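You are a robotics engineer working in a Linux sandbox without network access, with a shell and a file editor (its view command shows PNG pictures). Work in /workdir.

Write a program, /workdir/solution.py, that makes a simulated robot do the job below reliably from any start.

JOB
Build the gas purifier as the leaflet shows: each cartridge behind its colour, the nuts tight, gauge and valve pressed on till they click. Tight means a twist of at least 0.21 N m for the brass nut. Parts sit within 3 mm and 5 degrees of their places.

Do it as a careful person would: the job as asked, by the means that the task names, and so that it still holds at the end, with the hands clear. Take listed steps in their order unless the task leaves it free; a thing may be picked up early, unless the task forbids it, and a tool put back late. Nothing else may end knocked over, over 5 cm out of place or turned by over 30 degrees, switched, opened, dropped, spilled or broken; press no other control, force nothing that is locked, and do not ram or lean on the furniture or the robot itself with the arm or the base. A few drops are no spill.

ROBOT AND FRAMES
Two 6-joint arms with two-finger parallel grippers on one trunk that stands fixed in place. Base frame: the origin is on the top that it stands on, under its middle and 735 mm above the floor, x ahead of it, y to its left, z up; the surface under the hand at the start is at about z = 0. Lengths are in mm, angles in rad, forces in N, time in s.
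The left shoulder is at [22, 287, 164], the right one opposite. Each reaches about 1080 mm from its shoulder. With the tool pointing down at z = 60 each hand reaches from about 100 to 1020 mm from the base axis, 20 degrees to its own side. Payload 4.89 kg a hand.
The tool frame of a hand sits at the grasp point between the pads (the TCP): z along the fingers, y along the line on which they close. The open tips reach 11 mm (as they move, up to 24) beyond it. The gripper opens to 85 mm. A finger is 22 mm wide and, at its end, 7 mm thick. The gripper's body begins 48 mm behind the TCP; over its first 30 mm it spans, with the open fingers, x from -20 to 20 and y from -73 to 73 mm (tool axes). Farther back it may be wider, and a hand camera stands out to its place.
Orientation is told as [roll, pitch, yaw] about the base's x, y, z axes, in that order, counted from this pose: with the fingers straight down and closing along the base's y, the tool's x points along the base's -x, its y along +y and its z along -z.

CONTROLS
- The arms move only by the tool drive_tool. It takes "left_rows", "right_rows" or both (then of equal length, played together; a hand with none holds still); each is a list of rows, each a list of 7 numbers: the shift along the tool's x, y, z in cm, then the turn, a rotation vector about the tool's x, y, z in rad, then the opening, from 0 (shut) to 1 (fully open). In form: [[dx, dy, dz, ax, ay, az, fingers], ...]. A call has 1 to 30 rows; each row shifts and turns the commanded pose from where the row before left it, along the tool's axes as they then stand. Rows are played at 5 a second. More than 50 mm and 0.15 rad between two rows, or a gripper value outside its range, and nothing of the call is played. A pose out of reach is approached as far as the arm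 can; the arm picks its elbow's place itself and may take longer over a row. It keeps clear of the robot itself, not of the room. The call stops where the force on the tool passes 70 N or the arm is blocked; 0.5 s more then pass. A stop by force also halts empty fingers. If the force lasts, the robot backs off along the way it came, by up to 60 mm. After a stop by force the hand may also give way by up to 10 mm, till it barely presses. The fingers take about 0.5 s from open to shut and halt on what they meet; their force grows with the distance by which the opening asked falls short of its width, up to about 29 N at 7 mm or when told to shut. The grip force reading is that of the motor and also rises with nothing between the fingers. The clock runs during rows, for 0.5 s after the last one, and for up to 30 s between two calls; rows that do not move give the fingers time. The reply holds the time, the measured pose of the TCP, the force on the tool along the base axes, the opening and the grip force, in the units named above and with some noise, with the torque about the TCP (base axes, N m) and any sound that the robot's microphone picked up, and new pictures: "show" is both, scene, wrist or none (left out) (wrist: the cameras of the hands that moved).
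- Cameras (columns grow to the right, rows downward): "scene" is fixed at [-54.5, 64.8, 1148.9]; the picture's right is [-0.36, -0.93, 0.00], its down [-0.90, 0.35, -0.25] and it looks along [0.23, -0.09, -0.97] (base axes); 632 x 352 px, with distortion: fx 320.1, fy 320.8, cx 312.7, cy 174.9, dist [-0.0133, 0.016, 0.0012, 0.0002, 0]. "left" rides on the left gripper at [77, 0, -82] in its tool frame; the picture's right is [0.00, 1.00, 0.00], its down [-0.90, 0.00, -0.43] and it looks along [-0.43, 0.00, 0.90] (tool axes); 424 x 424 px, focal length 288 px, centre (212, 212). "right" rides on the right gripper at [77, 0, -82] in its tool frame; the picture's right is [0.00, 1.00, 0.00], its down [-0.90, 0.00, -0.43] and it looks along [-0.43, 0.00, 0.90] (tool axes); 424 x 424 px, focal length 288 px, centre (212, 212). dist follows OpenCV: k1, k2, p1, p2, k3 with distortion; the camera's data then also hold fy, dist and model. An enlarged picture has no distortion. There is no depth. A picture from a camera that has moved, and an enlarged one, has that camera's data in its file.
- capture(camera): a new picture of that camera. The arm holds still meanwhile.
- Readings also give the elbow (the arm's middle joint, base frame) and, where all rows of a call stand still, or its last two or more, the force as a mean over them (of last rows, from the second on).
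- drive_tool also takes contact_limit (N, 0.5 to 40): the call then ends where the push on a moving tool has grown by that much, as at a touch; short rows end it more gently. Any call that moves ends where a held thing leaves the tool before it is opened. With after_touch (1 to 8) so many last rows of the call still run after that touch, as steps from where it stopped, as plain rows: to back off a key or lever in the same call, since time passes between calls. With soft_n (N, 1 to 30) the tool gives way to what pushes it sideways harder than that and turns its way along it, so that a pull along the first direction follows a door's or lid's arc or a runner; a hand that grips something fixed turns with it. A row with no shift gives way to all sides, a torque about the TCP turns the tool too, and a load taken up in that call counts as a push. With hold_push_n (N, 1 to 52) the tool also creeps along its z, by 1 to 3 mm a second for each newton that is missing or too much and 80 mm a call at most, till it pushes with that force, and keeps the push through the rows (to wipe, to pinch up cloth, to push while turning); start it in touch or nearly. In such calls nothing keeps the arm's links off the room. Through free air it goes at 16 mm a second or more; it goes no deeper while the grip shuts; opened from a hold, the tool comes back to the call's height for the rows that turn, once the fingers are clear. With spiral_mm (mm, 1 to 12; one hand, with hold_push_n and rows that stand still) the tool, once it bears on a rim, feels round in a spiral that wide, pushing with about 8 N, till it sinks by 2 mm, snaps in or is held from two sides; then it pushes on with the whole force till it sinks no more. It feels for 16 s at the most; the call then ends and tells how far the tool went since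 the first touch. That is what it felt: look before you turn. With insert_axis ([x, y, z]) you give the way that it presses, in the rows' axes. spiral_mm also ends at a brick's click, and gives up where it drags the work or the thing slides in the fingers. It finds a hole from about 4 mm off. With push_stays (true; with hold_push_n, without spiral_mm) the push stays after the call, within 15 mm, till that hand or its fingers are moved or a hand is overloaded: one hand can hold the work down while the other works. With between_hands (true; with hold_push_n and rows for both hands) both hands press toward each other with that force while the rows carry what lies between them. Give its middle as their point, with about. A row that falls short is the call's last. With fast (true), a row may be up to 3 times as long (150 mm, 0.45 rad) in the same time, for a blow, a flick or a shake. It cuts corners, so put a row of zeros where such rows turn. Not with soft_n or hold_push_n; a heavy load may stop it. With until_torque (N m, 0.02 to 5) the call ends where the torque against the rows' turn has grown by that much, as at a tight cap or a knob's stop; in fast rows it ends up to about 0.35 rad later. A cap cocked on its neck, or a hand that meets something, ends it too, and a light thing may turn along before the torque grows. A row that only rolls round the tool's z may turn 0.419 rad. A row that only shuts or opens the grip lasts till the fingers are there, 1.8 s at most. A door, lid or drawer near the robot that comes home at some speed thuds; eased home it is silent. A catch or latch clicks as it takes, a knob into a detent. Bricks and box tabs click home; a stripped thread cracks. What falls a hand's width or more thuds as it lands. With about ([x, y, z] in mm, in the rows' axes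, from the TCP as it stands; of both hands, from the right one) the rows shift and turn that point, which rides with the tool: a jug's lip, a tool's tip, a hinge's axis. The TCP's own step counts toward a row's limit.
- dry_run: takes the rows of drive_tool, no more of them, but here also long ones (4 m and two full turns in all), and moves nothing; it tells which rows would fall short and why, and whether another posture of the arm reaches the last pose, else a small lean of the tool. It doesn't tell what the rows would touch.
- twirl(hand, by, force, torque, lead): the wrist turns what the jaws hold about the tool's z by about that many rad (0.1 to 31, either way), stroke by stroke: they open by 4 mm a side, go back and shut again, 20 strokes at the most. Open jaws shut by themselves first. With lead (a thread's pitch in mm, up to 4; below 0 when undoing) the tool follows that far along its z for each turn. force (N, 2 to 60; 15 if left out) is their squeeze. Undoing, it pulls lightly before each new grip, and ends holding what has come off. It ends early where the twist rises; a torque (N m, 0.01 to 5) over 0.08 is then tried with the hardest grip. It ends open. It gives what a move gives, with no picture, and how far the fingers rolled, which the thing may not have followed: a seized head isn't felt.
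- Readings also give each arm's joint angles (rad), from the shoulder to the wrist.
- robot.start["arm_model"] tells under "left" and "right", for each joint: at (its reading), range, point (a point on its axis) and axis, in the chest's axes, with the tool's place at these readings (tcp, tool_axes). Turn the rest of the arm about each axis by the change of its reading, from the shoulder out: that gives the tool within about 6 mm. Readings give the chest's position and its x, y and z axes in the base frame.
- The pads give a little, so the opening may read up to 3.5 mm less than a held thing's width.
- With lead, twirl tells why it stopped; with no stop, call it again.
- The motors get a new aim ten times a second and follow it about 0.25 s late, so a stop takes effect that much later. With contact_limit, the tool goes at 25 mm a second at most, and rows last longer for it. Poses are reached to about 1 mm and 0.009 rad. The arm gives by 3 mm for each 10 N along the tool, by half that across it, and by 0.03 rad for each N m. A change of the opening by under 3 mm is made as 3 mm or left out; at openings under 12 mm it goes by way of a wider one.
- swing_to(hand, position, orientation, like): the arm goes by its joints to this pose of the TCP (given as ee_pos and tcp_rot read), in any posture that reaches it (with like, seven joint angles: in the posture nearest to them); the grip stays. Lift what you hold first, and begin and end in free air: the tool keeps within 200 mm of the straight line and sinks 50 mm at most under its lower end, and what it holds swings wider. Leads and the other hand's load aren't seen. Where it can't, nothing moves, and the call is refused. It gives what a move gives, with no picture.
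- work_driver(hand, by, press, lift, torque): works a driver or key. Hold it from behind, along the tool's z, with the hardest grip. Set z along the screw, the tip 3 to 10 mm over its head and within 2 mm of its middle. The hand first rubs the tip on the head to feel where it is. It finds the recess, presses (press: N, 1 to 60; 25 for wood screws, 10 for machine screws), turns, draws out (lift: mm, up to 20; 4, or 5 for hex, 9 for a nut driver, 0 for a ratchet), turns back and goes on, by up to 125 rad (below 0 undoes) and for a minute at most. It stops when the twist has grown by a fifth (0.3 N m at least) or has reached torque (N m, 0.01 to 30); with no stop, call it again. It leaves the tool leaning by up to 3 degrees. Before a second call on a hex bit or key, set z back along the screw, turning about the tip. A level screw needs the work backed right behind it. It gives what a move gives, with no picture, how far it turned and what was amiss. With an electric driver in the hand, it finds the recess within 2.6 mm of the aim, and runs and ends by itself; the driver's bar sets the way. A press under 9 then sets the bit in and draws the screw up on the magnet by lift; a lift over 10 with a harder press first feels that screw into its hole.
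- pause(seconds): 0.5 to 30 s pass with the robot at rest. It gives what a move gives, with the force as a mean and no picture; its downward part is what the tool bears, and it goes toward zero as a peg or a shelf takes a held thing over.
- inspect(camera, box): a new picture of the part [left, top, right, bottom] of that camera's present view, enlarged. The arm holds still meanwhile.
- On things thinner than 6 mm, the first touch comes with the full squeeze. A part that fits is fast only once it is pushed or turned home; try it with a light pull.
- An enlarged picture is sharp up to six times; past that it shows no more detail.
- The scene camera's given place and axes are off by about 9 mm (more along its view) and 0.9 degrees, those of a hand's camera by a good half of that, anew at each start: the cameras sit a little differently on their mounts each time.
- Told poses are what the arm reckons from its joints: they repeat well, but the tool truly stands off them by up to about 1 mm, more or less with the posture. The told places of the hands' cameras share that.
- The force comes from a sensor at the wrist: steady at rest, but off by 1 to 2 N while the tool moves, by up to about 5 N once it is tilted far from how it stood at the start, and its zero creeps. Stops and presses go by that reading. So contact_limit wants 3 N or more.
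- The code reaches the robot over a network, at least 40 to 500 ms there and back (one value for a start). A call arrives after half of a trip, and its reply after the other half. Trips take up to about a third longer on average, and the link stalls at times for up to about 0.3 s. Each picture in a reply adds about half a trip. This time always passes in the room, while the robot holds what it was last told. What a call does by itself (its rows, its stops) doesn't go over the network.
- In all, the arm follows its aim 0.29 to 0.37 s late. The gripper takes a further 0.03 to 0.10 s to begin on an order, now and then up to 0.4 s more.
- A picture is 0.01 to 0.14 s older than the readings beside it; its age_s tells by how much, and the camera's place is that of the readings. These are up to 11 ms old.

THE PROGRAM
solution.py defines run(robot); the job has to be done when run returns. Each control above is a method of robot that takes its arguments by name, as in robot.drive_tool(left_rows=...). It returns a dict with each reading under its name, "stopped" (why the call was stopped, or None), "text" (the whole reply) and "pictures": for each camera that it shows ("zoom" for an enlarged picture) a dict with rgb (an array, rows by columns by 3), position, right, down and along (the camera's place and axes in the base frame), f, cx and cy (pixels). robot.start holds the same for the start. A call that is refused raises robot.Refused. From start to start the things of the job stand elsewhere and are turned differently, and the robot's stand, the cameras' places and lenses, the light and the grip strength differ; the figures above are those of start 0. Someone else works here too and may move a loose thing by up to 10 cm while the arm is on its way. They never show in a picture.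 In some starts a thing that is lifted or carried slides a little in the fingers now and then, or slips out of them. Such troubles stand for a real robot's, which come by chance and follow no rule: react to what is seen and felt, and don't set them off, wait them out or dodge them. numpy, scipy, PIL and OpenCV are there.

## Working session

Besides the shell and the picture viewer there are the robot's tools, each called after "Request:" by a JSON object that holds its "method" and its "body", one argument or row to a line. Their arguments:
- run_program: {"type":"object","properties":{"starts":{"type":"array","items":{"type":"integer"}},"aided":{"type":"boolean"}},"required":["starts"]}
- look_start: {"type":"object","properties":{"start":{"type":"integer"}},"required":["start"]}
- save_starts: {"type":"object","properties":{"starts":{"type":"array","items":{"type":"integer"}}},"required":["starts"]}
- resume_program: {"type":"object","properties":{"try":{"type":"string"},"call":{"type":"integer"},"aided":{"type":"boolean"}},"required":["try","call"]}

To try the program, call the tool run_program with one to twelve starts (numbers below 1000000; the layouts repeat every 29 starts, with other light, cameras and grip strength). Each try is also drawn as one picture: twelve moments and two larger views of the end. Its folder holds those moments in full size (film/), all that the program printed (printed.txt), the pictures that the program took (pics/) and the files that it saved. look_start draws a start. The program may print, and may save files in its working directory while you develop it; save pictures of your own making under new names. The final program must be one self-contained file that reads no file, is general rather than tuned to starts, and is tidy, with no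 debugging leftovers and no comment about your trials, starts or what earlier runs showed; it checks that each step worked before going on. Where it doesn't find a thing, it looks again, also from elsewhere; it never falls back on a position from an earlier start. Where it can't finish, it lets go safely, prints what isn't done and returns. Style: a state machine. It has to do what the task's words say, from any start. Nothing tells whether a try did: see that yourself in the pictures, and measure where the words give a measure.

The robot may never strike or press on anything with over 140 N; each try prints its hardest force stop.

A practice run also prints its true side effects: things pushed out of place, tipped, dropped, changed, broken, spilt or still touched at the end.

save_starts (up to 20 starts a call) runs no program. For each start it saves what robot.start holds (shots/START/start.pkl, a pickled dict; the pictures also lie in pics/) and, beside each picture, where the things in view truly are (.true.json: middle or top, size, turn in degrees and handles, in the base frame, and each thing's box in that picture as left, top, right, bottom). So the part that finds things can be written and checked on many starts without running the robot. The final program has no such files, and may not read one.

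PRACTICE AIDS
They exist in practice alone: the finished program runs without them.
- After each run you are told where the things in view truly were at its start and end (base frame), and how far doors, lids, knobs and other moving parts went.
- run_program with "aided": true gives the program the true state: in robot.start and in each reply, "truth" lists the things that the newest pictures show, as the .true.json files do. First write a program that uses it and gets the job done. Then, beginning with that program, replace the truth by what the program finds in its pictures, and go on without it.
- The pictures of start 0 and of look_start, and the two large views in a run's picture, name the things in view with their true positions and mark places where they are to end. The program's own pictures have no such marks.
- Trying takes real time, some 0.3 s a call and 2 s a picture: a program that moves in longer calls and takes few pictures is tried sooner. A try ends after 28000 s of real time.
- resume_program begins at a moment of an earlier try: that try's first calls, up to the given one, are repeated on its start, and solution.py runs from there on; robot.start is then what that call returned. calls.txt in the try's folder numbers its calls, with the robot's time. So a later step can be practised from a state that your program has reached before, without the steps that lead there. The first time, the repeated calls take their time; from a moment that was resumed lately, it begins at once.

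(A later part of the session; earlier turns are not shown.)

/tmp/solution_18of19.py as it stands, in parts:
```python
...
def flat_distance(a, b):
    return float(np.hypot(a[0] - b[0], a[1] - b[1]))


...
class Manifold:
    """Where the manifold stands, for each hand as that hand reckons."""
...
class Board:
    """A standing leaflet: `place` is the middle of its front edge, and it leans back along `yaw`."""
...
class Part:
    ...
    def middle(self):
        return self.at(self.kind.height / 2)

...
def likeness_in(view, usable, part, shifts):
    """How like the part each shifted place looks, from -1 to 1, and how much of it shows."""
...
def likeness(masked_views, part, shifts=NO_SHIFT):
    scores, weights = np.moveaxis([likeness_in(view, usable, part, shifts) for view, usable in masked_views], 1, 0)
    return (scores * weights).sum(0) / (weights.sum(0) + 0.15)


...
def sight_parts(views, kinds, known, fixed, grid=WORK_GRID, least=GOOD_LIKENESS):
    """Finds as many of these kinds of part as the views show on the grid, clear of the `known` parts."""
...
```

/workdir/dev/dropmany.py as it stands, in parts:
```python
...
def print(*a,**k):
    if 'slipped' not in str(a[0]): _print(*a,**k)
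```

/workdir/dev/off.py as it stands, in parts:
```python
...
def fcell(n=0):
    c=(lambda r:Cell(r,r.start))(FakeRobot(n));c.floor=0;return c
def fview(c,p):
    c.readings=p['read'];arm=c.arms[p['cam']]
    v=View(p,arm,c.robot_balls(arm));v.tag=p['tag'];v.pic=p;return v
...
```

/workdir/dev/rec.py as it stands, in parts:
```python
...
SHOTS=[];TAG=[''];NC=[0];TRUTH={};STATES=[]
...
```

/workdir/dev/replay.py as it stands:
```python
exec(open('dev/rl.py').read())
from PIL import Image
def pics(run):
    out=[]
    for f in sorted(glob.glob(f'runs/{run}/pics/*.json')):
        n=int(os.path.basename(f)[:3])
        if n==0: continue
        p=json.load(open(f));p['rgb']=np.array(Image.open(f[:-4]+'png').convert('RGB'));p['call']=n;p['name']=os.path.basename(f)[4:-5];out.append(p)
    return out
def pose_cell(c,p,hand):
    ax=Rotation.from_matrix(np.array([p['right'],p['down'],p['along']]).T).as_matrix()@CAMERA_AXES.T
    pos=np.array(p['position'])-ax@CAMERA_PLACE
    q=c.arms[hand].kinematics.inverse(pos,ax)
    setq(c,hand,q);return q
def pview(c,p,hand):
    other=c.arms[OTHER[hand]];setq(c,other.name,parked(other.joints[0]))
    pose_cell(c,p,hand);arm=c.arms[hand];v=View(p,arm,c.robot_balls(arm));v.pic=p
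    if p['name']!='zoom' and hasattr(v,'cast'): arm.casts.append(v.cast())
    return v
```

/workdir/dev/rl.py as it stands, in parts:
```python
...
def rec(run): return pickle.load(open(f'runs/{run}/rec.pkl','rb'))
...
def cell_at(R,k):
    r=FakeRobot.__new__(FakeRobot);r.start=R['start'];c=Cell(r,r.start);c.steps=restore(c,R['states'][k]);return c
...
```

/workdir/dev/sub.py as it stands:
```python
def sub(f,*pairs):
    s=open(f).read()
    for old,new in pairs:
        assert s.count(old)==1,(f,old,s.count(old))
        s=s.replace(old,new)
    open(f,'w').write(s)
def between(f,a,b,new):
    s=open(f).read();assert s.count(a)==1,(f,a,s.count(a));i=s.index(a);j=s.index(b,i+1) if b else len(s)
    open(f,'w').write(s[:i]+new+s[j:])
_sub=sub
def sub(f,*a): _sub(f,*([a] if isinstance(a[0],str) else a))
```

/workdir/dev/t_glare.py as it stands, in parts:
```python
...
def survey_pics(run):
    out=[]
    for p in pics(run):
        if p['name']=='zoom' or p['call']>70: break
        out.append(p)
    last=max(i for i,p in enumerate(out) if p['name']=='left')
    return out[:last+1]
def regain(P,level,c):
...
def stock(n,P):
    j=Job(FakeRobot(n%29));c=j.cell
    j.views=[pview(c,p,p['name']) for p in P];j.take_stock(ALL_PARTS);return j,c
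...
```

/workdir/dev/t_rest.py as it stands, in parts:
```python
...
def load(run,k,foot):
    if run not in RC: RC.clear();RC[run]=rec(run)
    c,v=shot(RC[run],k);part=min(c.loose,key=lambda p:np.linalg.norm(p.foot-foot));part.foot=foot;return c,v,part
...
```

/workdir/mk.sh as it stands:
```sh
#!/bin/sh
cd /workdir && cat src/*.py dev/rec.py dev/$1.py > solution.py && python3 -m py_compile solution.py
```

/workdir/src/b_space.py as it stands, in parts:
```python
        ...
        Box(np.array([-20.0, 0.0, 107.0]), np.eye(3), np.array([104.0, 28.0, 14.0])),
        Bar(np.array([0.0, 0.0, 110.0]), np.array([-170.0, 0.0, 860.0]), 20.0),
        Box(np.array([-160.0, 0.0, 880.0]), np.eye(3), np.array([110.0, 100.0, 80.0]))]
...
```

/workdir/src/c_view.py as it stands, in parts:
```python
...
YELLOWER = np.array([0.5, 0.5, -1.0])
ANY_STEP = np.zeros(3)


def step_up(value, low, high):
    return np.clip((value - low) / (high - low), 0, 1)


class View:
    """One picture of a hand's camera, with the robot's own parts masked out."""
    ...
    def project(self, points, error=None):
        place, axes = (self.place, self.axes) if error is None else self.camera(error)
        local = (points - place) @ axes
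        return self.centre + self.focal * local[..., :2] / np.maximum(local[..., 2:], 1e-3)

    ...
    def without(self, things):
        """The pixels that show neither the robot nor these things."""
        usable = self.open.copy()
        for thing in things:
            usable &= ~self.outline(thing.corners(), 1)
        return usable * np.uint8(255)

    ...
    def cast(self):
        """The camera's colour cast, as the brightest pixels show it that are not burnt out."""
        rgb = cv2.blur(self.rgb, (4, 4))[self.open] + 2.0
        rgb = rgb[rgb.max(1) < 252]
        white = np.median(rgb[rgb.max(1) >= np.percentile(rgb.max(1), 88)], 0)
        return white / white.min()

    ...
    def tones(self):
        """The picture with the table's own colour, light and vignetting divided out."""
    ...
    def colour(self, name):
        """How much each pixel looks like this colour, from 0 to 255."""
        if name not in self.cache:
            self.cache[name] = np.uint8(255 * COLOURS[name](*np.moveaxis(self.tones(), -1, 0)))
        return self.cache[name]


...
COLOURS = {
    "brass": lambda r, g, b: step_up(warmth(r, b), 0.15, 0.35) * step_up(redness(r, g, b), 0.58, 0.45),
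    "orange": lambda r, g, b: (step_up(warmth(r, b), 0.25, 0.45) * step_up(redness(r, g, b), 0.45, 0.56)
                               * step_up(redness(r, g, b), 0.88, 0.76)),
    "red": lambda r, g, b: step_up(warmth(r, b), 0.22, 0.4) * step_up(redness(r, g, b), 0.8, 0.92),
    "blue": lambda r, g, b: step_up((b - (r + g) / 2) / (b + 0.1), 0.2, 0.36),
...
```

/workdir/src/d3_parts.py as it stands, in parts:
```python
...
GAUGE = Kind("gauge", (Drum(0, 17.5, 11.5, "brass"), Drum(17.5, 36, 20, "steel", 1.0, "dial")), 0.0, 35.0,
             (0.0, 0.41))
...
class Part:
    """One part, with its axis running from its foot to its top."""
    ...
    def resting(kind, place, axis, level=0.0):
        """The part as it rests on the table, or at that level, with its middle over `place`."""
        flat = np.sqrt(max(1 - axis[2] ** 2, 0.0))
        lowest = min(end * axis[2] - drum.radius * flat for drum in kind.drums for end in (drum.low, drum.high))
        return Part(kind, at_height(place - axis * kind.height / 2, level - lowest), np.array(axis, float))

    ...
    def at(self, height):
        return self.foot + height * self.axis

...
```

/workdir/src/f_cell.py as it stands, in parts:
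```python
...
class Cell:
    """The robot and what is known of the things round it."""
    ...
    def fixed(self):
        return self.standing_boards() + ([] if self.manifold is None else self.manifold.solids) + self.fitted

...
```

```bash
cd /workdir && python3 - <<'E'
exec(open('dev/sub.py').read())
sub('src/b_space.py',('np.array([-170.0, 0.0, 860.0]), 20.0)','np.array([-170.0, 0.0, 860.0]), 36.0)'))
E
cat > dev/glare.py <<'E'
_look=Cell.look;GAIN={}
def _view_init(v,picture,arm,balls,_init=View.__init__):
    h=arm.name;rgb=np.asarray(picture['rgb'],np.float32)
    if h not in GAIN:
        pk=arm.cell.robot.start['pictures'];seed=int(np.asarray(pk['left']['rgb']).sum())
        s=np.asarray(pk[h]['rgb'],float)[::4,::4].reshape(-1,3);l=s.mean(1);w=np.median(s[l>=np.percentile(l,72)],0)
        c=0.06*(1 if seed%2 else -1);both=(seed//2)%2
        GAIN[h]=268*np.array([1-c,1,1+c])/w if h=='right' or both else np.ones(3)
        print('gain',h,GAIN[h].round(2),c)
    picture=dict(picture,rgb=np.clip(rgb*GAIN[h]+0.5,0,255).astype(np.uint8))
    SHOTS[-1]['rgb']=cv2.imencode('.png',picture['rgb'])[1]
    _init(v,picture,arm,balls)
View.__init__=_view_init
E
./mk.sh glare && echo ok
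```

```text
ok
```

Request:
{"method": "run_program", "body": {
  "starts": [400,403,406,412,417,422],
  "aided": true
}}

```text
start 400: the program ran to its end; ended at 1412 s after 543 calls; force stops 0; side effects: none; picture: runs/052_start400/film.png
truly, at the start (base frame, mm): drying cartridge middle [220.0, 6.0, 42.0], turned 22.0 degrees; column sleeve middle [368.0, -251.0, 50.0], turned -8.0 degrees; column lid middle [578.0, 412.0, 11.0], turned 152.0 degrees; oxygen cartridge middle [250.0, -179.0, 42.0], turned -82.0 degrees; column sleeve middle [534.0, 13.0, 50.0], turned 102.0 degrees; column lid middle [582.0, 581.0, 11.0], turned 39.0 degrees; carbon cartridge middle [292.0, 17.0, 42.0], turned 77.0 degrees; column sleeve middle [388.0, -104.0, 50.0], turned 82.0 degrees; column lid middle [908.0, 406.0, 11.0], turned 32.0 degrees; brass nut middle [663.0, 201.0, 9.0], turned 82.0 degrees; brass nut middle [751.0, 197.0, 9.0], turned -170.0 degrees; brass nut middle [847.0, 314.0, 9.0], turned 28.0 degrees; pressure gauge middle [625.0, 355.0, 18.0], turned 44.0 degrees; relief valve middle [695.0, 450.0, 14.0], turned 80.0 degrees; purifier leaflet middle [279.0, 334.0, 133.0], turned 53.0 degrees
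truly, at the end (base frame, mm): drying cartridge middle [415.0, 137.0, 80.0], turned 22.0 degrees; column sleeve middle [415.0, 137.0, 80.0], turned 38.0 degrees; column lid middle [414.0, 136.0, 133.0], turned -88.0 degrees; oxygen cartridge middle [471.0, 194.0, 80.0], turned -67.0 degrees; column sleeve middle [528.0, 250.0, 80.0], turned 117.0 degrees; column lid middle [528.0, 251.0, 133.0], turned 9.0 degrees; carbon cartridge middle [528.0, 250.0, 80.0], turned 77.0 degrees; column sleeve middle [471.0, 194.0, 80.0], turned 97.0 degrees; column lid middle [471.0, 193.0, 133.0], turned 32.0 degrees; brass nut middle [528.0, 250.0, 152.0], turned 72.0 degrees; brass nut middle [471.0, 194.0, 152.0], turned 149.0 degrees; brass nut middle [414.0, 137.0, 152.0], turned -51.0 degrees; pressure gauge middle [488.0, 120.0, 53.0], turned 163.0 degrees; relief valve middle [545.0, 177.0, 55.0], turned 120.0 degrees
gain left [1. 1. 1.] -0.06
gain right [1.39 1.34 1.25] -0.06
The purifier is built.

start 403: the program ran to its end; ended at 1399 s after 534 calls; force stops 0; side effects: none; picture: runs/052_start403/film.png
truly, at the start (base frame, mm): drying cartridge middle [171.0, 172.0, 42.0], turned 155.0 degrees; column sleeve middle [418.0, 221.0, 50.0], turned -92.0 degrees; column lid middle [455.0, -475.0, 11.0], turned 53.0 degrees; column sleeve middle [181.0, 71.0, 50.0], turned 118.0 degrees; column lid middle [410.0, -352.0, 11.0], turned 90.0 degrees; carbon cartridge middle [291.0, 192.0, 42.0], turned 166.0 degrees; column sleeve middle [413.0, 398.0, 50.0], turned -61.0 degrees; column lid middle [154.0, -186.0, 11.0], turned -102.0 degrees; brass nut middle [290.0, -206.0, 9.0], turned 17.0 degrees; brass nut middle [228.0, -281.0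, 9.0], turned 92.0 degrees; brass nut middle [155.0, -337.0, 9.0], turned -123.0 degrees; pressure gauge middle [303.0, -264.0, 18.0], turned -82.0 degrees; relief valve middle [333.0, -371.0, 14.0], turned -101.0 degrees; purifier leaflet middle [577.0, -131.0, 133.0], turned -90.0 degrees; strontium ball middle [580.0, 675.0, 27.0], turned 180.0 degrees
truly, at the end (base frame, mm): drying cartridge middle [304.0, 59.0, 80.0], turned 155.0 degrees; column sleeve middle [304.0, 60.0, 80.0], turned -92.0 degrees; column lid middle [304.0, -100.0, 133.0], turned 128.0 degrees; oxygen cartridge middle [304.0, -19.0, 80.0], turned -78.0 degrees; column sleeve middle [304.0, -99.0, 80.0], turned 103.0 degrees; column lid middle [304.0, 60.0, 133.0], turned 164.0 degrees; carbon cartridge middle [303.0, -101.0, 80.0], turned 136.0 degrees; column sleeve middle [305.0, -21.0, 80.0], turned 43.0 degrees; column lid middle [304.0, -21.0, 133.0], turned -87.0 degrees; brass nut middle [304.0, 60.0, 152.0], turned -48.0 degrees; brass nut middle [304.0, -100.0, 152.0], turned 44.0 degrees; brass nut middle [304.0, -20.0, 152.0], turned -33.0 degrees; pressure gauge middle [240.0, 20.0, 53.0], turned -82.0 degrees; relief valve middle [240.0, -60.0, 55.0], turned 152.0 degrees
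gain left [1.21 1.33 1.43] 0.06
gain right [1.27 1.35 1.49] 0.06
The purifier is built.

start 406: the program ran to its end; ended at 1567 s after 631 calls; force stops 0; side effects: none; picture: runs/052_start406/film.png
truly, at the start (base frame, mm): drying cartridge middle [266.0, 184.0, 42.0], turned -132.0 degrees; column sleeve middle [516.0, 293.0, 50.0], turned 25.0 degrees; column lid middle [433.0, -536.0, 11.0], turned 67.0 degrees; oxygen cartridge middle [121.0, 237.0, 42.0], turned -73.0 degrees; column sleeve middle [77.0, 89.0, 50.0], turned -27.0 degrees; column lid middle [277.0, -545.0, 11.0], turned 103.0 degrees; carbon cartridge middle [182.0, 70.0, 42.0], turned -54.0 degrees; column sleeve middle [340.0, 82.0, 50.0], turned -40.0 degrees; brass nut middle [237.0, -331.0, 9.0], turned 163.0 degrees; brass nut middle [219.0, -415.0, 9.0], turned -115.0 degrees; pressure gauge middle [410.0, -311.0, 18.0], turned 53.0 degrees; relief valve middle [296.0, -439.0, 14.0], turned -75.0 degrees; purifier leaflet middle [593.0, -102.0, 133.0], turned -90.0 degrees; pellet case middle [620.0, -520.0, 9.0], turned -8.0 degrees
truly, at the end (base frame, mm): drying cartridge middle [304.0, -40.0, 80.0], turned -147.0 degrees; column sleeve middle [305.0, -40.0, 80.0], turned 25.0 degrees; column lid middle [304.0, -40.0, 133.0], turned 126.0 degrees; oxygen cartridge middle [304.0, -119.0, 80.0], turned -148.0 degrees; column sleeve middle [304.0, -201.0, 80.0], turned -38.0 degrees; column lid middle [304.0, -200.0, 133.0], turned -168.0 degrees; carbon cartridge middle [304.0, -201.0, 80.0], turned -100.0 degrees; column sleeve middle [304.0, -121.0, 80.0], turned -24.0 degrees; column lid middle [304.0, -121.0, 133.0], turned -95.0 degrees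; brass nut middle [304.0, -120.0, 152.0], turned 84.0 degrees; brass nut middle [304.0, -200.0, 152.0], turned 135.0 degrees; brass nut middle [304.0, -40.0, 152.0], turned -81.0 degrees; pressure gauge middle [240.0, -80.0, 53.0], turned 53.0 degrees; relief valve middle [240.0, -160.0, 55.0], turned -82.0 degrees
truly, parts that move: brown sample box lid flap turns from 90 (shut) to 0 (open) degrees: 0 at the start, 0 to 0 on the way, 0 at the end; brown sample box lid turns from 90 (shut) to 0 (open) degrees: 0 at the start, 0 to 0 on the way, 0 at the end
gain left [1.3  1.39 1.49] 0.06
gain right [1.17 1.2  1.26] 0.06
carry: the brass nut slipped out of the fingers
The purifier is built.

start 412: the program ran to its end; ended at 1368 s after 547 calls; force stops 0; side effects: none; picture: runs/052_start412/film.png
truly, at the start (base frame, mm): drying cartridge middle [151.0, 267.0, 42.0], turned -96.0 degrees; column sleeve middle [371.0, 319.0, 50.0], turned -22.0 degrees; column lid middle [63.0, -252.0, 11.0], turned -112.0 degrees; oxygen cartridge middle [241.0, 327.0, 42.0], turned 130.0 degrees; column sleeve middle [237.0, 516.0, 50.0], turned 111.0 degrees; column lid middle [416.0, -29.0, 11.0], turned 155.0 degrees; carbon cartridge middle [175.0, 139.0, 42.0], turned -72.0 degrees; column sleeve middle [413.0, 172.0, 50.0], turned -126.0 degrees; column lid middle [233.0, -446.0, 11.0], turned 9.0 degrees; brass nut middle [335.0, -158.0, 9.0], turned 129.0 degrees; brass nut middle [129.0, -134.0, 9.0], turned -93.0 degrees; brass nut middle [170.0, -216.0, 9.0], turned -62.0 degrees; pressure gauge middle [395.0, -192.0, 18.0], turned -87.0 degrees; relief valve middle [468.0, -226.0, 20.0], turned -109.0 degrees; purifier leaflet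 middle [591.0, 42.0, 133.0], turned -90.0 degrees; pellet case middle [620.0, -370.0, 9.0], turned -8.0 degrees
truly, at the end (base frame, mm): drying cartridge middle [304.0, 111.0, 80.0], turned -170.0 degrees; column sleeve middle [305.0, 110.0, 80.0], turned -37.0 degrees; column lid middle [304.0, -51.0, 133.0], turned -112.0 degrees; oxygen cartridge middle [304.0, 30.0, 80.0], turned 102.0 degrees; column sleeve middle [304.0, -50.0, 80.0], turned 128.0 degrees; column lid middle [304.0, 110.0, 133.0], turned 95.0 degrees; carbon cartridge middle [304.0, -51.0, 80.0], turned -118.0 degrees; column sleeve middle [304.0, 30.0, 80.0], turned -111.0 degrees; column lid middle [303.0, 30.0, 133.0], turned 99.0 degrees; brass nut middle [304.0, 30.0, 152.0], turned 20.0 degrees; brass nut middle [304.0, 110.0, 152.0], turned -126.0 degrees; brass nut middle [304.0, -50.0, 152.0], turned -93.0 degrees; pressure gauge middle [240.0, 70.0, 53.0], turned -99.0 degrees; relief valve middle [240.0, -10.0, 55.0], turned -113.0 degrees
gain left [1.3  1.35 1.42] 0.06
gain right [1.26 1.36 1.46] 0.06
carry: the sleeve has shifted in the fingers
The purifier is built.

start 417: the program ran to its end; ended at 3666 s after 1084 calls; force stops 0; side effects: none; picture: runs/052_start417/film.png
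truly, at the start (base frame, mm): drying cartridge middle [103.0, 243.0, 42.0], turned -104.0 degrees; column sleeve middle [404.0, 115.0, 50.0], turned 167.0 degrees; column lid middle [323.0, -276.0, 11.0], turned 107.0 degrees; oxygen cartridge middle [334.0, 333.0, 42.0], turned -126.0 degrees; column sleeve middle [442.0, 321.0, 50.0], turned -90.0 degrees; column lid middle [157.0, -304.0, 11.0], turned -78.0 degrees; carbon cartridge middle [357.0, 229.0, 42.0], turned 18.0 degrees; column sleeve middle [132.0, 62.0, 50.0], turned 117.0 degrees; brass nut middle [195.0, -140.0, 9.0], turned -53.0 degrees; brass nut middle [191.0, -207.0, 9.0], turned -98.0 degrees; brass nut middle [230.0, -318.0, 9.0], turned -105.0 degrees; pressure gauge middle [313.0, -195.0, 18.0], turned 12.0 degrees; relief valve middle [397.0, -152.0, 20.0], turned -126.0 degrees; pellet case middle [620.0, -370.0, 9.0], turned -8.0 degrees; brown sample box right lid wing middle [792.0, -325.0, 2.0], turned to 0.0 degrees (shut 90.0, open 0.0); brown sample box lid flap middle [705.0, -420.0, 2.0], turned to 0.0 degrees (shut 90.0, open 0.0)
truly, at the end (base frame, mm): drying cartridge middle [303.0, 110.0, 80.0], turned -164.0 degrees; column sleeve middle [304.0, 31.0, 80.0], turned -178.0 degrees; column lid middle [303.0, 31.0, 133.0], turned 114.0 degrees; oxygen cartridge middle [304.0, 31.0, 80.0], turned -141.0 degrees; column sleeve middle [303.0, 110.0, 80.0], turned -75.0 degrees; column lid middle [303.0, -50.0, 133.0], turned -78.0 degrees; carbon cartridge middle [303.0, -51.0, 80.0], turned 48.0 degrees; column sleeve middle [304.0, -50.0, 80.0], turned 102.0 degrees; column lid middle [304.0, 110.0, 133.0], turned -178.0 degrees; brass nut middle [304.0, 110.0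, 152.0], turned -75.0 degrees; brass nut middle [304.0, -50.0, 152.0], turned -123.0 degrees; brass nut middle [304.0, 30.0, 152.0], turned -127.0 degrees; pressure gauge middle [240.0, 70.0, 53.0], turned -3.0 degrees; relief valve middle [240.0, -10.0, 55.0], turned -126.0 degrees
truly, parts that move: brown sample box right lid wing turns from 90 (shut) to 0 (open) degrees: 0 at the start, 0 to 0 on the way, 0 at the end; brown sample box lid flap turns from 90 (shut) to 0 (open) degrees: 0 at the start, 0 to 0 on the way, 0 at the end; brown sample box lid turns from 90 (shut) to 0 (open) degrees: 0 at the start, 0 to 0 on the way, 0 at the end
gain left [1.37 1.28 1.22] -0.06
gain right [1.6  1.48 1.41] -0.06
The purifier is built.

start 422: the program ran to its end; ended at 1806 s after 687 calls; force stops 0; side effects: none; picture: runs/052_start422/film.png
truly, at the start (base frame, mm): drying cartridge middle [298.0, 344.0, 42.0], turned -91.0 degrees; column sleeve middle [318.0, 425.0, 50.0], turned 119.0 degrees; column lid middle [137.0, 21.0, 11.0], turned 119.0 degrees; oxygen cartridge middle [219.0, 299.0, 42.0], turned 134.0 degrees; column sleeve middle [140.0, 188.0, 50.0], turned 118.0 degrees; column lid middle [416.0, -87.0, 11.0], turned -160.0 degrees; carbon cartridge middle [338.0, 194.0, 42.0], turned 132.0 degrees; column sleeve middle [425.0, 273.0, 50.0], turned -94.0 degrees; column lid middle [387.0, -286.0, 11.0], turned 53.0 degrees; brass nut middle [178.0, -120.0, 9.0], turned -112.0 degrees; brass nut middle [111.0, -217.0, 9.0], turned -109.0 degrees; brass nut middle [286.0, -340.0, 9.0], turned -114.0 degrees; pressure gauge middle [289.0, -257.0, 18.0], turned -71.0 degrees; relief valve middle [405.0, -191.0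, 20.0], turned -83.0 degrees; purifier leaflet middle [589.0, -75.0, 133.0], turned -91.0 degrees
truly, at the end (base frame, mm): drying cartridge middle [305.0, 110.0, 80.0], turned -105.0 degrees; column sleeve middle [304.0, 29.0, 80.0], turned -154.0 degrees; column lid middle [304.0, 30.0, 133.0], turned 14.0 degrees; oxygen cartridge middle [304.0, 29.0, 80.0], turned 104.0 degrees; column sleeve middle [304.0, -50.0, 80.0], turned 72.0 degrees; column lid middle [305.0, -50.0, 133.0], turned 122.0 degrees; carbon cartridge middle [305.0, -50.0, 80.0], turned 75.0 degrees; column sleeve middle [304.0, 111.0, 80.0], turned -94.0 degrees; column lid middle [305.0, 110.0, 133.0], turned 94.0 degrees; brass nut middle [304.0, 110.0, 152.0], turned -129.0 degrees; brass nut middle [304.0, -50.0, 152.0], turned -174.0 degrees; brass nut middle [304.0, 30.0, 152.0], turned -84.0 degrees; pressure gauge middle [240.0, 70.0, 53.0], turned -86.0 degrees; relief valve middle [240.0, -10.0, 55.0], turned -83.0 degrees
gain left [1. 1. 1.] 0.06
gain right [1.39 1.44 1.52] 0.06
carry: the lid slipped out of the fingers
carry: the lid slipped out of the fingers
The purifier is built.
```

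```bash
cd /workdir; for r in 400 403 406 412 417 422; do echo == $r; grep "survey>" runs/052_start$r/log.txt | sed 's/views.*missing/missing/' ; grep -c "search>" runs/052_start$r/log.txt; done; grep -v "^   \|choose>" runs/052_start417/log.txt | grep "search\|scan\|examine\|start_over\|calibrate\|lost" | cut -c1-190 | head -70
```

```text
== 400
0 t0 s0 survey>CHOOSE cpu48 missing []
0
== 403
0 t0 s0 survey>CHOOSE cpu61 missing []
0
== 406
0 t0 s0 survey>CHOOSE cpu57 missing ['gauge']
3
== 412
0 t0 s0 survey>CHOOSE cpu63 missing []
0
== 417
0 t0 s0 survey>CHOOSE cpu59 missing ['gauge']
238 t986 s95 survey>CHOOSE cpu45 missing ['gauge']
489 t2063 s190 survey>CHOOSE cpu48 missing ['gauge']
70
== 422
0 t0 s0 survey>CHOOSE cpu58 missing ['gauge']
14
37 t73 s17 search>CHOOSE cpu1 target [480.0, -128.0, 25.0] guesses [] missing ['gauge']
40 t110 s18 search>EXAMINE cpu4 target [64.0, 0.0, 25.0] guesses ['gauge[555.1, 631.4, 11.4][-0.351, -0.847, 0.399]'] missing ['gauge']
42 t114 s19 examine>CHOOSE cpu12 dismissed gauge[555.1, 631.4, 11.4][-0.351, -0.847, 0.399] err [235.8, 811.2, 0.5] tilt 0
53 t164 s22 scan>EXAMINE cpu4 target [278.0, 30.0, 30.0] guesses ['gauge[292.0, -146.1, 40.1][0.217, 0.848, 0.483]', 'gauge[305.5, -177.6, 10.1][0.217, 0.848, 0.483]'] missing ['gauge']
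59 t184 s25 examine>EXAMINE cpu3 dismissed gauge[292.0, -146.1, 40.1][0.217, 0.848, 0.483] err [-17.1, 64.1, 30.8] tilt 0
65 t199 s28 examine>CHOOSE cpu14 dismissed gauge[305.5, -177.6, 10.1][0.217, 0.848, 0.483] err [-3.6, 32.6, 0.8] tilt 0
72 t226 s31 search>EXAMINE cpu3 target [0.0, 64.0, 25.0] guesses ['gauge[-40.5, -83.5, 0.0]'] missing ['gauge']
74 t238 s32 examine>CHOOSE cpu10 dismissed gauge[-40.5, -83.5, 0.0] err [-353.5, 111.5, 0.0] tilt 0
80 t263 s35 search>CHOOSE cpu4 target [704.0, 32.0, 25.0] guesses [] missing ['gauge']
83 t279 s36 search>CHOOSE cpu4 target [128.0, 352.0, 25.0] guesses [] missing ['gauge']
85 t287 s37 search>CHOOSE cpu3 target [0.0, -64.0, 25.0] guesses [] missing ['gauge']
87 t298 s38 search>CHOOSE cpu4 target [128.0, -352.0, 25.0] guesses [] missing ['gauge']
89 t306 s39 search>CHOOSE cpu4 target [480.0, 352.0, 25.0] guesses [] missing ['gauge']
91 t316 s40 search>EXAMINE cpu4 target [0.0, 512.0, 25.0] guesses ['gauge[555.1, 635.4, 11.4][-0.351, -0.847, 0.399]'] missing ['gauge']
92 t326 s40 examine>CHOOSE cpu15 dismissed gauge[555.1, 635.4, 11.4][-0.351, -0.847, 0.399] err [235.8, 815.2, 0.5] tilt 0
101 t368 s43 search>CHOOSE cpu5 target [704.0, -64.0, 25.0] guesses [] missing ['gauge']
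103 t383 s44 search>EXAMINE cpu4 target [704.0, 192.0, 25.0] guesses ['gauge[-45.0, -78.5, 0.0]'] missing ['gauge']
105 t394 s45 examine>CHOOSE cpu9 dismissed gauge[-45.0, -78.5, 0.0] err [-358.0, 116.5, 0.0] tilt 0
113 t426 s48 scan>EXAMINE cpu4 target [278.0, 30.0, 30.0] guesses ['gauge[313.1, 150.4, 39.4][-0.062, -0.817, 0.573]'] missing ['gauge']
119 t443 s51 examine>CHOOSE cpu4 dismissed gauge[313.1, 150.4, 39.4][-0.062, -0.817, 0.573] err [-1.0, 330.7, 31.7] tilt 0
126 t464 s54 search>CHOOSE cpu6 target [32.0, 320.0, 25.0] guesses [] missing ['gauge']
128 t475 s55 search>EXAMINE cpu6 target [32.0, -512.0, 25.0] guesses ['gauge[-30.5, -587.0, 0.0]'] missing ['gauge']
131 t490 s56 examine>CHOOSE cpu13 dismissed gauge[-30.5, -587.0, 0.0] err [-343.5, -392.0, 0.0] tilt 0
138 t518 s59 search>CHOOSE cpu6 target [608.0, 544.0, 25.0] guesses [] missing ['gauge']
142 t544 s60 search>CHOOSE cpu6 target [640.0, -256.0, 25.0] guesses [] missing ['gauge']
144 t556 s61 search>CHOOSE cpu7 target [448.0, 800.0, 25.0] guesses [] missing ['gauge']
148 t577 s62 search>CHOOSE cpu6 target [928.0, 416.0, 25.0] guesses [] missing ['gauge']
152 t603 s63 search>EXAMINE cpu6 target [768.0, -576.0, 25.0] guesses ['gauge[-45.0, -78.5, 0.0]'] missing ['gauge']
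154 t614 s64 examine>CHOOSE cpu10 dismissed gauge[-45.0, -78.5, 0.0] err [-358.0, 116.5, 0.0] tilt 0
161 t644 s67 search>CHOOSE cpu4 target [320.0, -768.0, 25.0] guesses [] missing ['gauge']
164 t659 s68 search>CHOOSE cpu4 target [0.0, 608.0, 25.0] guesses [] missing ['gauge']
168 t682 s69 scan>EXAMINE cpu5 target [278.0, 30.0, 30.0] guesses ['gauge[299.0, -181.2, 8.6][-0.075, 0.745, 0.663]', 'gauge[271.0, -152.2, 38.6][-0.075, 0.745, 0.663]'] missing ['gauge']
174 t698 s72 examine>EXAMINE cpu1 dismissed gauge[299.0, -181.2, 8.6][-0.075, 0.745, 0.663] err [-15.3, 27.2, 2.5] tilt 0
180 t715 s75 examine>CHOOSE cpu3 dismissed gauge[271.0, -152.2, 38.6][-0.075, 0.745, 0.663] err [-43.3, 56.2, 32.5] tilt 0
186 t727 s78 search>CHOOSE cpu6 target [960.0, -64.0, 25.0] guesses [] missing ['gauge']
190 t743 s79 search>CHOOSE cpu7 target [64.0, 0.0, 25.0] guesses [] missing ['gauge']
192 t755 s80 search>CHOOSE cpu6 target [32.0, -320.0, 25.0] guesses [] missing ['gauge']
194 t766 s81 search>CHOOSE cpu6 target [640.0, 256.0, 25.0] guesses [] missing ['gauge']
196 t777 s82 search>EXAMINE cpu5 target [416.0, 288.0, 25.0] guesses ['gauge[-48.0, -76.0, 0.0]'] missing ['gauge']
198 t788 s83 examine>CHOOSE cpu11 dismissed gauge[-48.0, -76.0, 0.0] err [-361.0, 119.0, 0.0] tilt 0
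205 t817 s86 search>CHOOSE cpu7 target [992.0, 480.0, 25.0] guesses [] missing ['gauge']
210 t843 s87 search>EXAMINE cpu8 target [128.0, -864.0, 25.0] guesses ['gauge[23.5, -1098.5, 0.0]'] missing ['gauge']
213 t859 s88 examine>CHOOSE cpu16 dismissed gauge[23.5, -1098.5, 0.0] err [-289.5, -903.5, 0.0] tilt 0
224 t905 s91 search>EXAMINE cpu8 target [352.0, 832.0, 25.0] guesses ['gauge[115.5, -1092.0, 0.0]'] missing ['gauge']
228 t929 s92 examine>CHOOSE cpu17 dismissed gauge[115.5, -1092.0, 0.0] err [-197.5, -897.0, 0.0] tilt 0
237 t972 s95 start_over>SURVEY cpu0 
273 t1054 s111 search>CHOOSE cpu1 target [480.0, -64.0, 25.0] guesses [] missing ['gauge']
276 t1087 s112 search>EXAMINE cpu3 target [64.0, 0.0, 25.0] guesses ['gauge[562.8, 636.1, 20.0][-0.383, -0.924, 0.0]'] missing ['gauge']
278 t1092 s113 examine>CHOOSE cpu13 dismissed gauge[562.8, 636.1, 20.0][-0.383, -0.924, 0.0] err [243.0, 814.5, 2.0] tilt 0
289 t1144 s116 scan>EXAMINE cpu4 target [278.0, 30.0, 30.0] guesses ['gauge[293.1, -146.3, 40.1][0.217, 0.848, 0.483]', 'gauge[306.5, -180.8, 10.1][0.217, 0.848, 0.483]'] missing ['gauge']
295 t1164 s119 examine>EXAMINE cpu2 dismissed gauge[293.1, -146.3, 40.1][0.217, 0.848, 0.483] err [-16.0, 64.0, 30.8] tilt 0
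301 t1179 s122 examine>CHOOSE cpu16 dismissed gauge[306.5, -180.8, 10.1][0.217, 0.848, 0.483] err [-2.6, 29.5, 0.8] tilt 0
308 t1206 s125 search>CHOOSE cpu3 target [480.0, -192.0, 25.0] guesses [] missing ['gauge']
310 t1219 s126 search>EXAMINE cpu3 target [0.0, 64.0, 25.0] guesses ['gauge[22.5, -1170.5, 0.0]'] missing ['gauge']
312 t1228 s127 examine>CHOOSE cpu19 dismissed gauge[22.5, -1170.5, 0.0] err [-290.5, -975.5, 0.0] tilt 0
322 t1263 s130 search>EXAMINE cpu3 target [0.0, -64.0, 25.0] guesses ['gauge[-57.0, -1177.0, 0.0]'] missing ['gauge']
325 t1287 s131 examine>CHOOSE cpu17 dismissed gauge[-57.0, -1177.0, 0.0] err [-370.0, -982.0, 0.0] tilt 0
336 t1328 s134 search>CHOOSE cpu4 target [704.0, 32.0, 25.0] guesses [] missing ['gauge']
339 t1349 s135 search>CHOOSE cpu4 target [0.0, 320.0, 25.0] guesses [] missing ['gauge']
341 t1359 s136 search>CHOOSE cpu4 target [704.0, -128.0, 25.0] guesses [] missing ['gauge']
343 t1369 s137 search>CHOOSE cpu4 target [128.0, -352.0, 25.0] guesses [] missing ['gauge']
345 t1378 s138 search>CHOOSE cpu4 target [672.0, 224.0, 25.0] guesses [] missing ['gauge']
347 t1389 s139 search>CHOOSE cpu4 target [32.0, 512.0, 25.0] guesses [] missing ['gauge']
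349 t1396 s140 scan>CHOOSE cpu2 target [278.0, 30.0, 30.0] guesses [] missing ['gauge']
355 t1411 s143 search>EXAMINE cpu5 target [32.0, -320.0, 25.0] guesses ['gauge[22.5, -1170.5, 0.0]'] missing ['gauge']
357 t1419 s144 examine>CHOOSE cpu17 dismissed gauge[22.5, -1170.5, 0.0] err [-290.5, -975.5, 0.0] tilt 0
367 t1462 s147 search>EXAMINE cpu6 target [960.0, -32.0, 25.0] guesses ['gauge[-57.0, -1177.0, 0.0]'] missing ['gauge']
370 t1481 s148 examine>CHOOSE cpu12 dismissed gauge[-57.0, -1177.0, 0.0] err [-370.0, -982.0, 0.0] tilt 0
380 t1516 s151 search>CHOOSE cpu5 target [416.0, 544.0, 25.0] guesses [] missing ['gauge']
384 t1540 s152 search>EXAMINE cpu5 target [64.0, -512.0, 25.0] guesses ['gauge[-30.0, -598.0, 0.0]'] missing ['gauge']
```

```bash
cd /workdir && sed -n 140,175p src/d3_parts.py; cat > /tmp/g1.py <<'E'
exec(open('dev/replay.py').read())
def views_of(run,n):
    R=rec(run);c=cell_at(R,0);V=[]
    for p in R['shots'][:n]:
        p=dict(p);p['rgb']=cv2.imdecode(p['rgb'],1);v=fview(c,p);V.append(v)
        if v.focal<400: v.arm.casts.append(v.cast())
    return R,c,V
if __name__=='__main__':
  rows=[]
  for run,pos in (('052_start417',(313,-195)),('052_start422',(289,-257)),('052_start406',(410,-311))):
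    R,c,V=views_of(run,17);g=Part.resting(GAUGE,np.array([*pos,0.]),UP)
    L=sorted(((likeness_in(v,v.without(c.fixed()),g,NO_SHIFT),k) for k,v in enumerate(V)),key=lambda x:-x[0][1][0])[:4]
    for pair in (L[:2],L[2:]):
      row=[]
      for (s,w),k in pair:
        v=V[k];u=v.project(g.at(30)).astype(int);print(run,k,s.round(2),w.round(2))
        pad=lambda im:np.pad(im,((30,30),(30,30),(0,0)))[u[1]+5:u[1]+55,u[0]+5:u[0]+55]
        for im in (v.rgb[...,::-1],np.clip((v.tones()[...,::-1]-.6)*500,0,255).astype(np.uint8),np.dstack([v.colour('dial'),v.colour('table'),v.colour('steel')])):
            row.append(cv2.resize(np.ascontiguousarray(pad(im)),(250,250),interpolation=cv2.INTER_NEAREST))
      rows.append(np.hstack(row))
  cv2.imwrite('/tmp/m.png',np.vstack(rows))
E
python3 /tmp/g1.py
```

```text
        """The colour that each ray from the eye meets on the part, or '' if it misses."""
        start, speed = (eye - self.foot) @ self.axis, rays @ self.axis
        offset, drift = eye - self.at(start), rays - speed[:, None] * self.axis
        speed = np.where(np.abs(speed) < 1e-9, 1e-9, speed)
        rate = np.maximum(dot(drift, drift), 1e-12)
        closest = -(drift @ offset) / rate
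        colours, nearest = np.full(len(rays), "", "U8"), np.full(len(rays), np.inf)
        for drum in self.kind.drums:
            half = np.sqrt(np.maximum(closest ** 2 - (offset @ offset - drum.radius ** 2) / rate, 0))
            first, last = np.sort([(drum.low - start) / speed, (drum.high - start) / speed], 0)
            entry = np.maximum(first, closest - half)
            hit = (entry < np.minimum(last, closest + half)) & (entry < nearest)
            on_top = (first > closest - half) & (speed < 0)
            colours[hit] = np.where(on_top, drum.face or drum.colour, drum.colour)[hit]
            nearest[hit] = entry[hit]
        return colours


COLOUR_STEPS = {"brass": YELLOWER, "blue": -YELLOWER, "orange": np.array([1.0, -0.2, -0.8]),
                "red": np.array([1.0, -0.5, -0.5]), "black": -LIGHTER, "clear": np.array([-1.5, 0.6, 0.6]),
                "steel": ANY_STEP}


def rim_edges(drum, end, way, eye, inside):
    """The outline of one bevelled end of a drum, and where on it the wall faces the eye."""
    ring = ring_edges(end * UP, UP, drum.radius, inside, int(16 + 2.5 * drum.radius))
    normals = np.cross(ring.tangents, eye - ring.points)
    on_face = np.abs(normals[:, 2:]) > np.abs(dot(normals, ring.outward))[:, None]
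    ring.points = ring.points - drum.bevel * np.where(on_face, ring.outward, way * UP)
    ring.outward = unit(ring.outward + way * UP)
    return ring, dot(ring.points * [1, 1, 0], unit(eye - ring.points)) / drum.radius


def part_edges(kind, eye):
    """The edges of a part that show from the eye, in the part's own frame."""
    pieces = []
052_start417 7 [0.] [0.53]
052_start417 3 [-0.] [0.53]
052_start417 8 [0.] [0.51]
052_start417 11 [0.12] [0.49]
052_start422 7 [0.07] [0.54]
052_start422 8 [0.25] [0.53]
052_start422 3 [0.1] [0.53]
052_start422 11 [0.09] [0.51]
052_start406 3 [0.53] [0.5]
052_start406 8 [0.58] [0.5]
052_start406 7 [0.07] [0.5]
052_start406 4 [0.55] [0.47]
```

View /tmp/m.png

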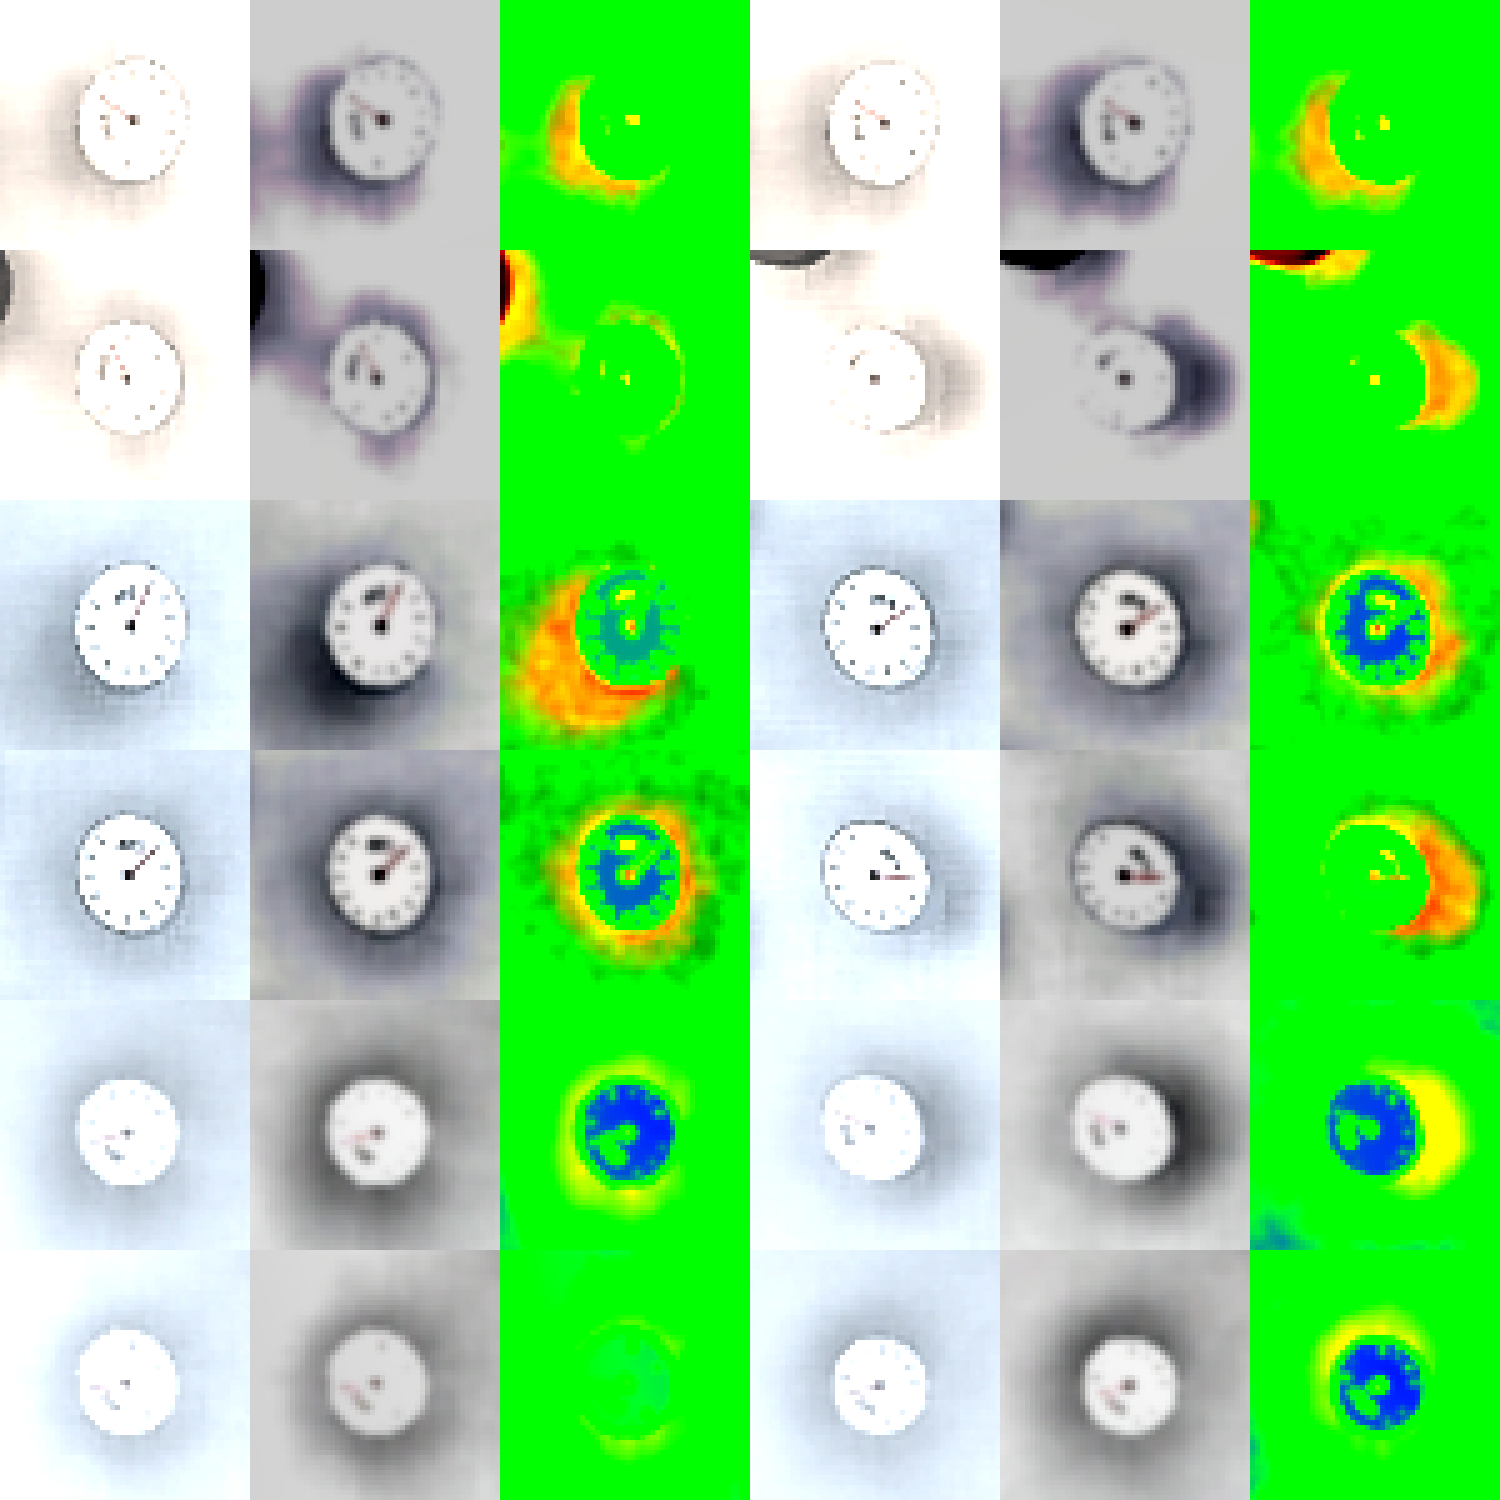

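```bash
cd /workdir && python3 - <<'E'
exec(open('dev/sub.py').read())
sub('src/c_view.py',
('''            self.cache[name] = np.uint8(255 * COLOURS[name](*np.moveaxis(self.tones(), -1, 0)))
        return self.cache[name]
''','''            like = COLOURS[name](*np.moveaxis(self.tones(), -1, 0))
            if name == "dial":
                like = np.maximum(like, self.printed_white())
            if name == "table":
                like = like * (1 - self.printed_white())
            self.cache[name] = np.uint8(255 * like)
        return self.cache[name]

    def printed_white(self):
        """Burnt-out white among fine marks: all that tells a dial from a table that is burnt out too."""
        grey = self.rgb.min(2)
        ground = cv2.morphologyEx(grey, cv2.MORPH_CLOSE, np.ones((5, 5), np.uint8))
        marks = (ground >= BURNT_OUT) * step_up(ground - grey.astype(np.float32), 10, 30)
        return (ground >= BURNT_OUT) * step_up(cv2.GaussianBlur(marks, (0, 0), 2.5), 0.015, 0.05)
'''),
('rgb.max(1) < 252','rgb.max(1) < BURNT_OUT'),
('ANY_STEP = np.zeros(3)\n','ANY_STEP = np.zeros(3)\nBURNT_OUT = 251\n'))
E
cat > dev/t_dial.py <<'E'
exec(open('dev/t_glare.py').read().split('CONDS=')[0])
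def gauge_scores(c,V,pos):
    for v in V: v.cache={}
    G=sight_parts(V,[GAUGE]*3,[p for p in c.loose if p.kind is not GAUGE],c.fixed(),WORK_GRID,0.1)
    mv=[(v,v.without(c.fixed())) for v in V];out=[]
    for g in G:
        sh=[likeness_in(*m,g,NO_SHIFT)[1][0] for m in mv];s=likeness([mv[k] for k in np.argsort(sh)[-5:]],g)[0]-(0 if g.upright else .3)
        d=flat_distance(g.middle,pos);out.append(f"{'TRUE(%.0f)'%d if d<15 else g.middle[:2].round().tolist()}{'' if g.upright else 'L'} {s:.2f}")
    return out
_pw=View.printed_white
def both(c,V,pos):
    View.printed_white=lambda v:0.0;a=gauge_scores(c,V,pos);View.printed_white=_pw;return f"old {a}\n      new {gauge_scores(c,V,pos)}"
def one(arg):
    run,level,cast=arg;n=int(run.split('start')[1])
    if level is None:
        R=rec(run);c=cell_at(R,0);V=[]
        for p in R['shots'][:17]:
            p=dict(p);p['rgb']=cv2.imdecode(p['rgb'],1);v=fview(c,p);V.append(v);v.arm.casts.append(v.cast())
        pos=[t['centre'] for v in V for t in v.pic['truth'] if 'gauge' in t['name']][0]
    else:
        f=f'/tmp/base_{run}.pkl';P=survey_pics(run)
        if not os.path.exists(f):
            j,c=stock(n,P);pickle.dump((c.manifold.values,[vars(b) for b in c.boards],[(p.kind.name,p.foot,p.axis) for p in c.loose],{h:a.mount_error for h,a in c.arms.items()}),open(f,'wb'))
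        m,B,L,E=pickle.load(open(f,'rb'));c=fcell(n%29);c.manifold=Manifold(m);c.boards=[Board(**b) for b in B];c.loose=[Part(KINDS[k],a,b) for k,a,b in L]
        for h in HANDS:c.arms[h].mount_error=E[h]
        pos=[p.middle for p in c.loose if p.kind is GAUGE][0];V=[pview(c,p,p['name']) for p in (regain(P,level,cast) if level else P)]
    return f"{arg}\n      "+both(c,V,pos)
if __name__=='__main__':
    A=[(r,None,0) for r in('052_start417','052_start422','052_start406','052_start400','052_start412')]+[(r,0,0) for r in('045_start413','050_start443','050_start448','049_start430')]+[('044_start403',275,-.06),('046_start425',275,.06),('044_start401',265,0.0)]
    with Pool(2) as p:
        for s in p.imap(one,A): print(s,flush=True)
E
OMP_NUM_THREADS=1 OPENBLAS_NUM_THREADS=1 timeout 570 python3 dev/t_dial.py; python3 /tmp/g1.py > /dev/null
```

```text
('052_start417', None, 0)
      old ['[549.0, 616.0]L 0.41', '[-40.0, -83.0] 0.31', '[718.0, -578.0] 0.28']
      new ['TRUE(3) 0.69', '[549.0, 616.0]L 0.41', '[-40.0, -83.0] 0.31']
('052_start422', None, 0)
      old ['[553.0, 616.0]L 0.35', '[-36.0, -94.0] 0.35', '[-30.0, 98.0] 0.25']
      new ['TRUE(1) 0.70', '[553.0, 616.0]L 0.35', '[-36.0, -94.0] 0.35']
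('052_start406', None, 0)
      old ['TRUE(0) 0.43', '[-25.0, -558.0] 0.32', '[-32.0, 100.0] 0.30']
      new ['TRUE(1) 0.63', '[-25.0, -558.0] 0.32', '[703.0, 252.0] 0.26']
('052_start400', None, 0)
      old ['TRUE(1) 0.75', '[114.0, -558.0] 0.25', '[400.0, 735.0]L 0.21']
      new ['TRUE(1) 0.76', '[114.0, -558.0] 0.25', '[400.0, 735.0]L 0.21']
('052_start412', None, 0)
      old ['TRUE(2) 0.52', '[564.0, 616.0]L 0.32', '[-42.0, -90.0] 0.31']
      new ['TRUE(2) 0.67', '[564.0, 616.0]L 0.32', '[780.0, 186.0] 0.30']
('045_start413', 0, 0)
      old ['[-34.0, 97.0] 0.39', '[552.0, 522.0]L 0.32', 'TRUE(2) 0.31']
      new ['TRUE(0) 0.65', '[-34.0, 97.0] 0.39', '[552.0, 522.0]L 0.32']
('050_start443', 0, 0)
      old ['TRUE(0) 0.70', '[-37.0, 96.0] 0.31', '[-28.0, -551.0] 0.30']
      new ['TRUE(0) 0.74', '[-37.0, 96.0] 0.31', '[-28.0, -551.0] 0.30']
('050_start448', 0, 0)
      old ['TRUE(0) 0.72', '[162.0, -102.0] 0.33', '[449.0, 291.0] 0.32']
      new ['TRUE(0) 0.76', '[162.0, -102.0] 0.33', '[449.0, 291.0] 0.32']
('049_start430', 0, 0)
      old ['TRUE(0) 0.43', '[508.0, 368.0]L 0.30', '[-78.0, 100.0] 0.28']
      new ['TRUE(0) 0.66', '[508.0, 368.0]L 0.30', '[-78.0, 100.0] 0.28']
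('044_start403', 275, -0.06)
      old ['TRUE(0) 0.44', '[236.0, 161.0] 0.26', '[680.0, -524.0]L 0.25']
      new ['TRUE(2) 0.65', '[680.0, -524.0]L 0.25', '[544.0, 645.0]L 0.24']
('046_start425', 275, 0.06)
      old ['[-32.0, 96.0] 0.38', 'TRUE(2) 0.33', '[-42.0, -88.0] 0.31']
      new ['TRUE(0) 0.49', '[-32.0, 96.0] 0.38', '[-42.0, -88.0] 0.31']
('044_start401', 265, 0.0)
      old ['[496.0, 381.0]L 0.28', '[493.0, 513.0]L 0.24', '[639.0, 368.0]L 0.22']
      new ['TRUE(2) 0.75', '[496.0, 381.0]L 0.28', '[493.0, 513.0]L 0.24']
```

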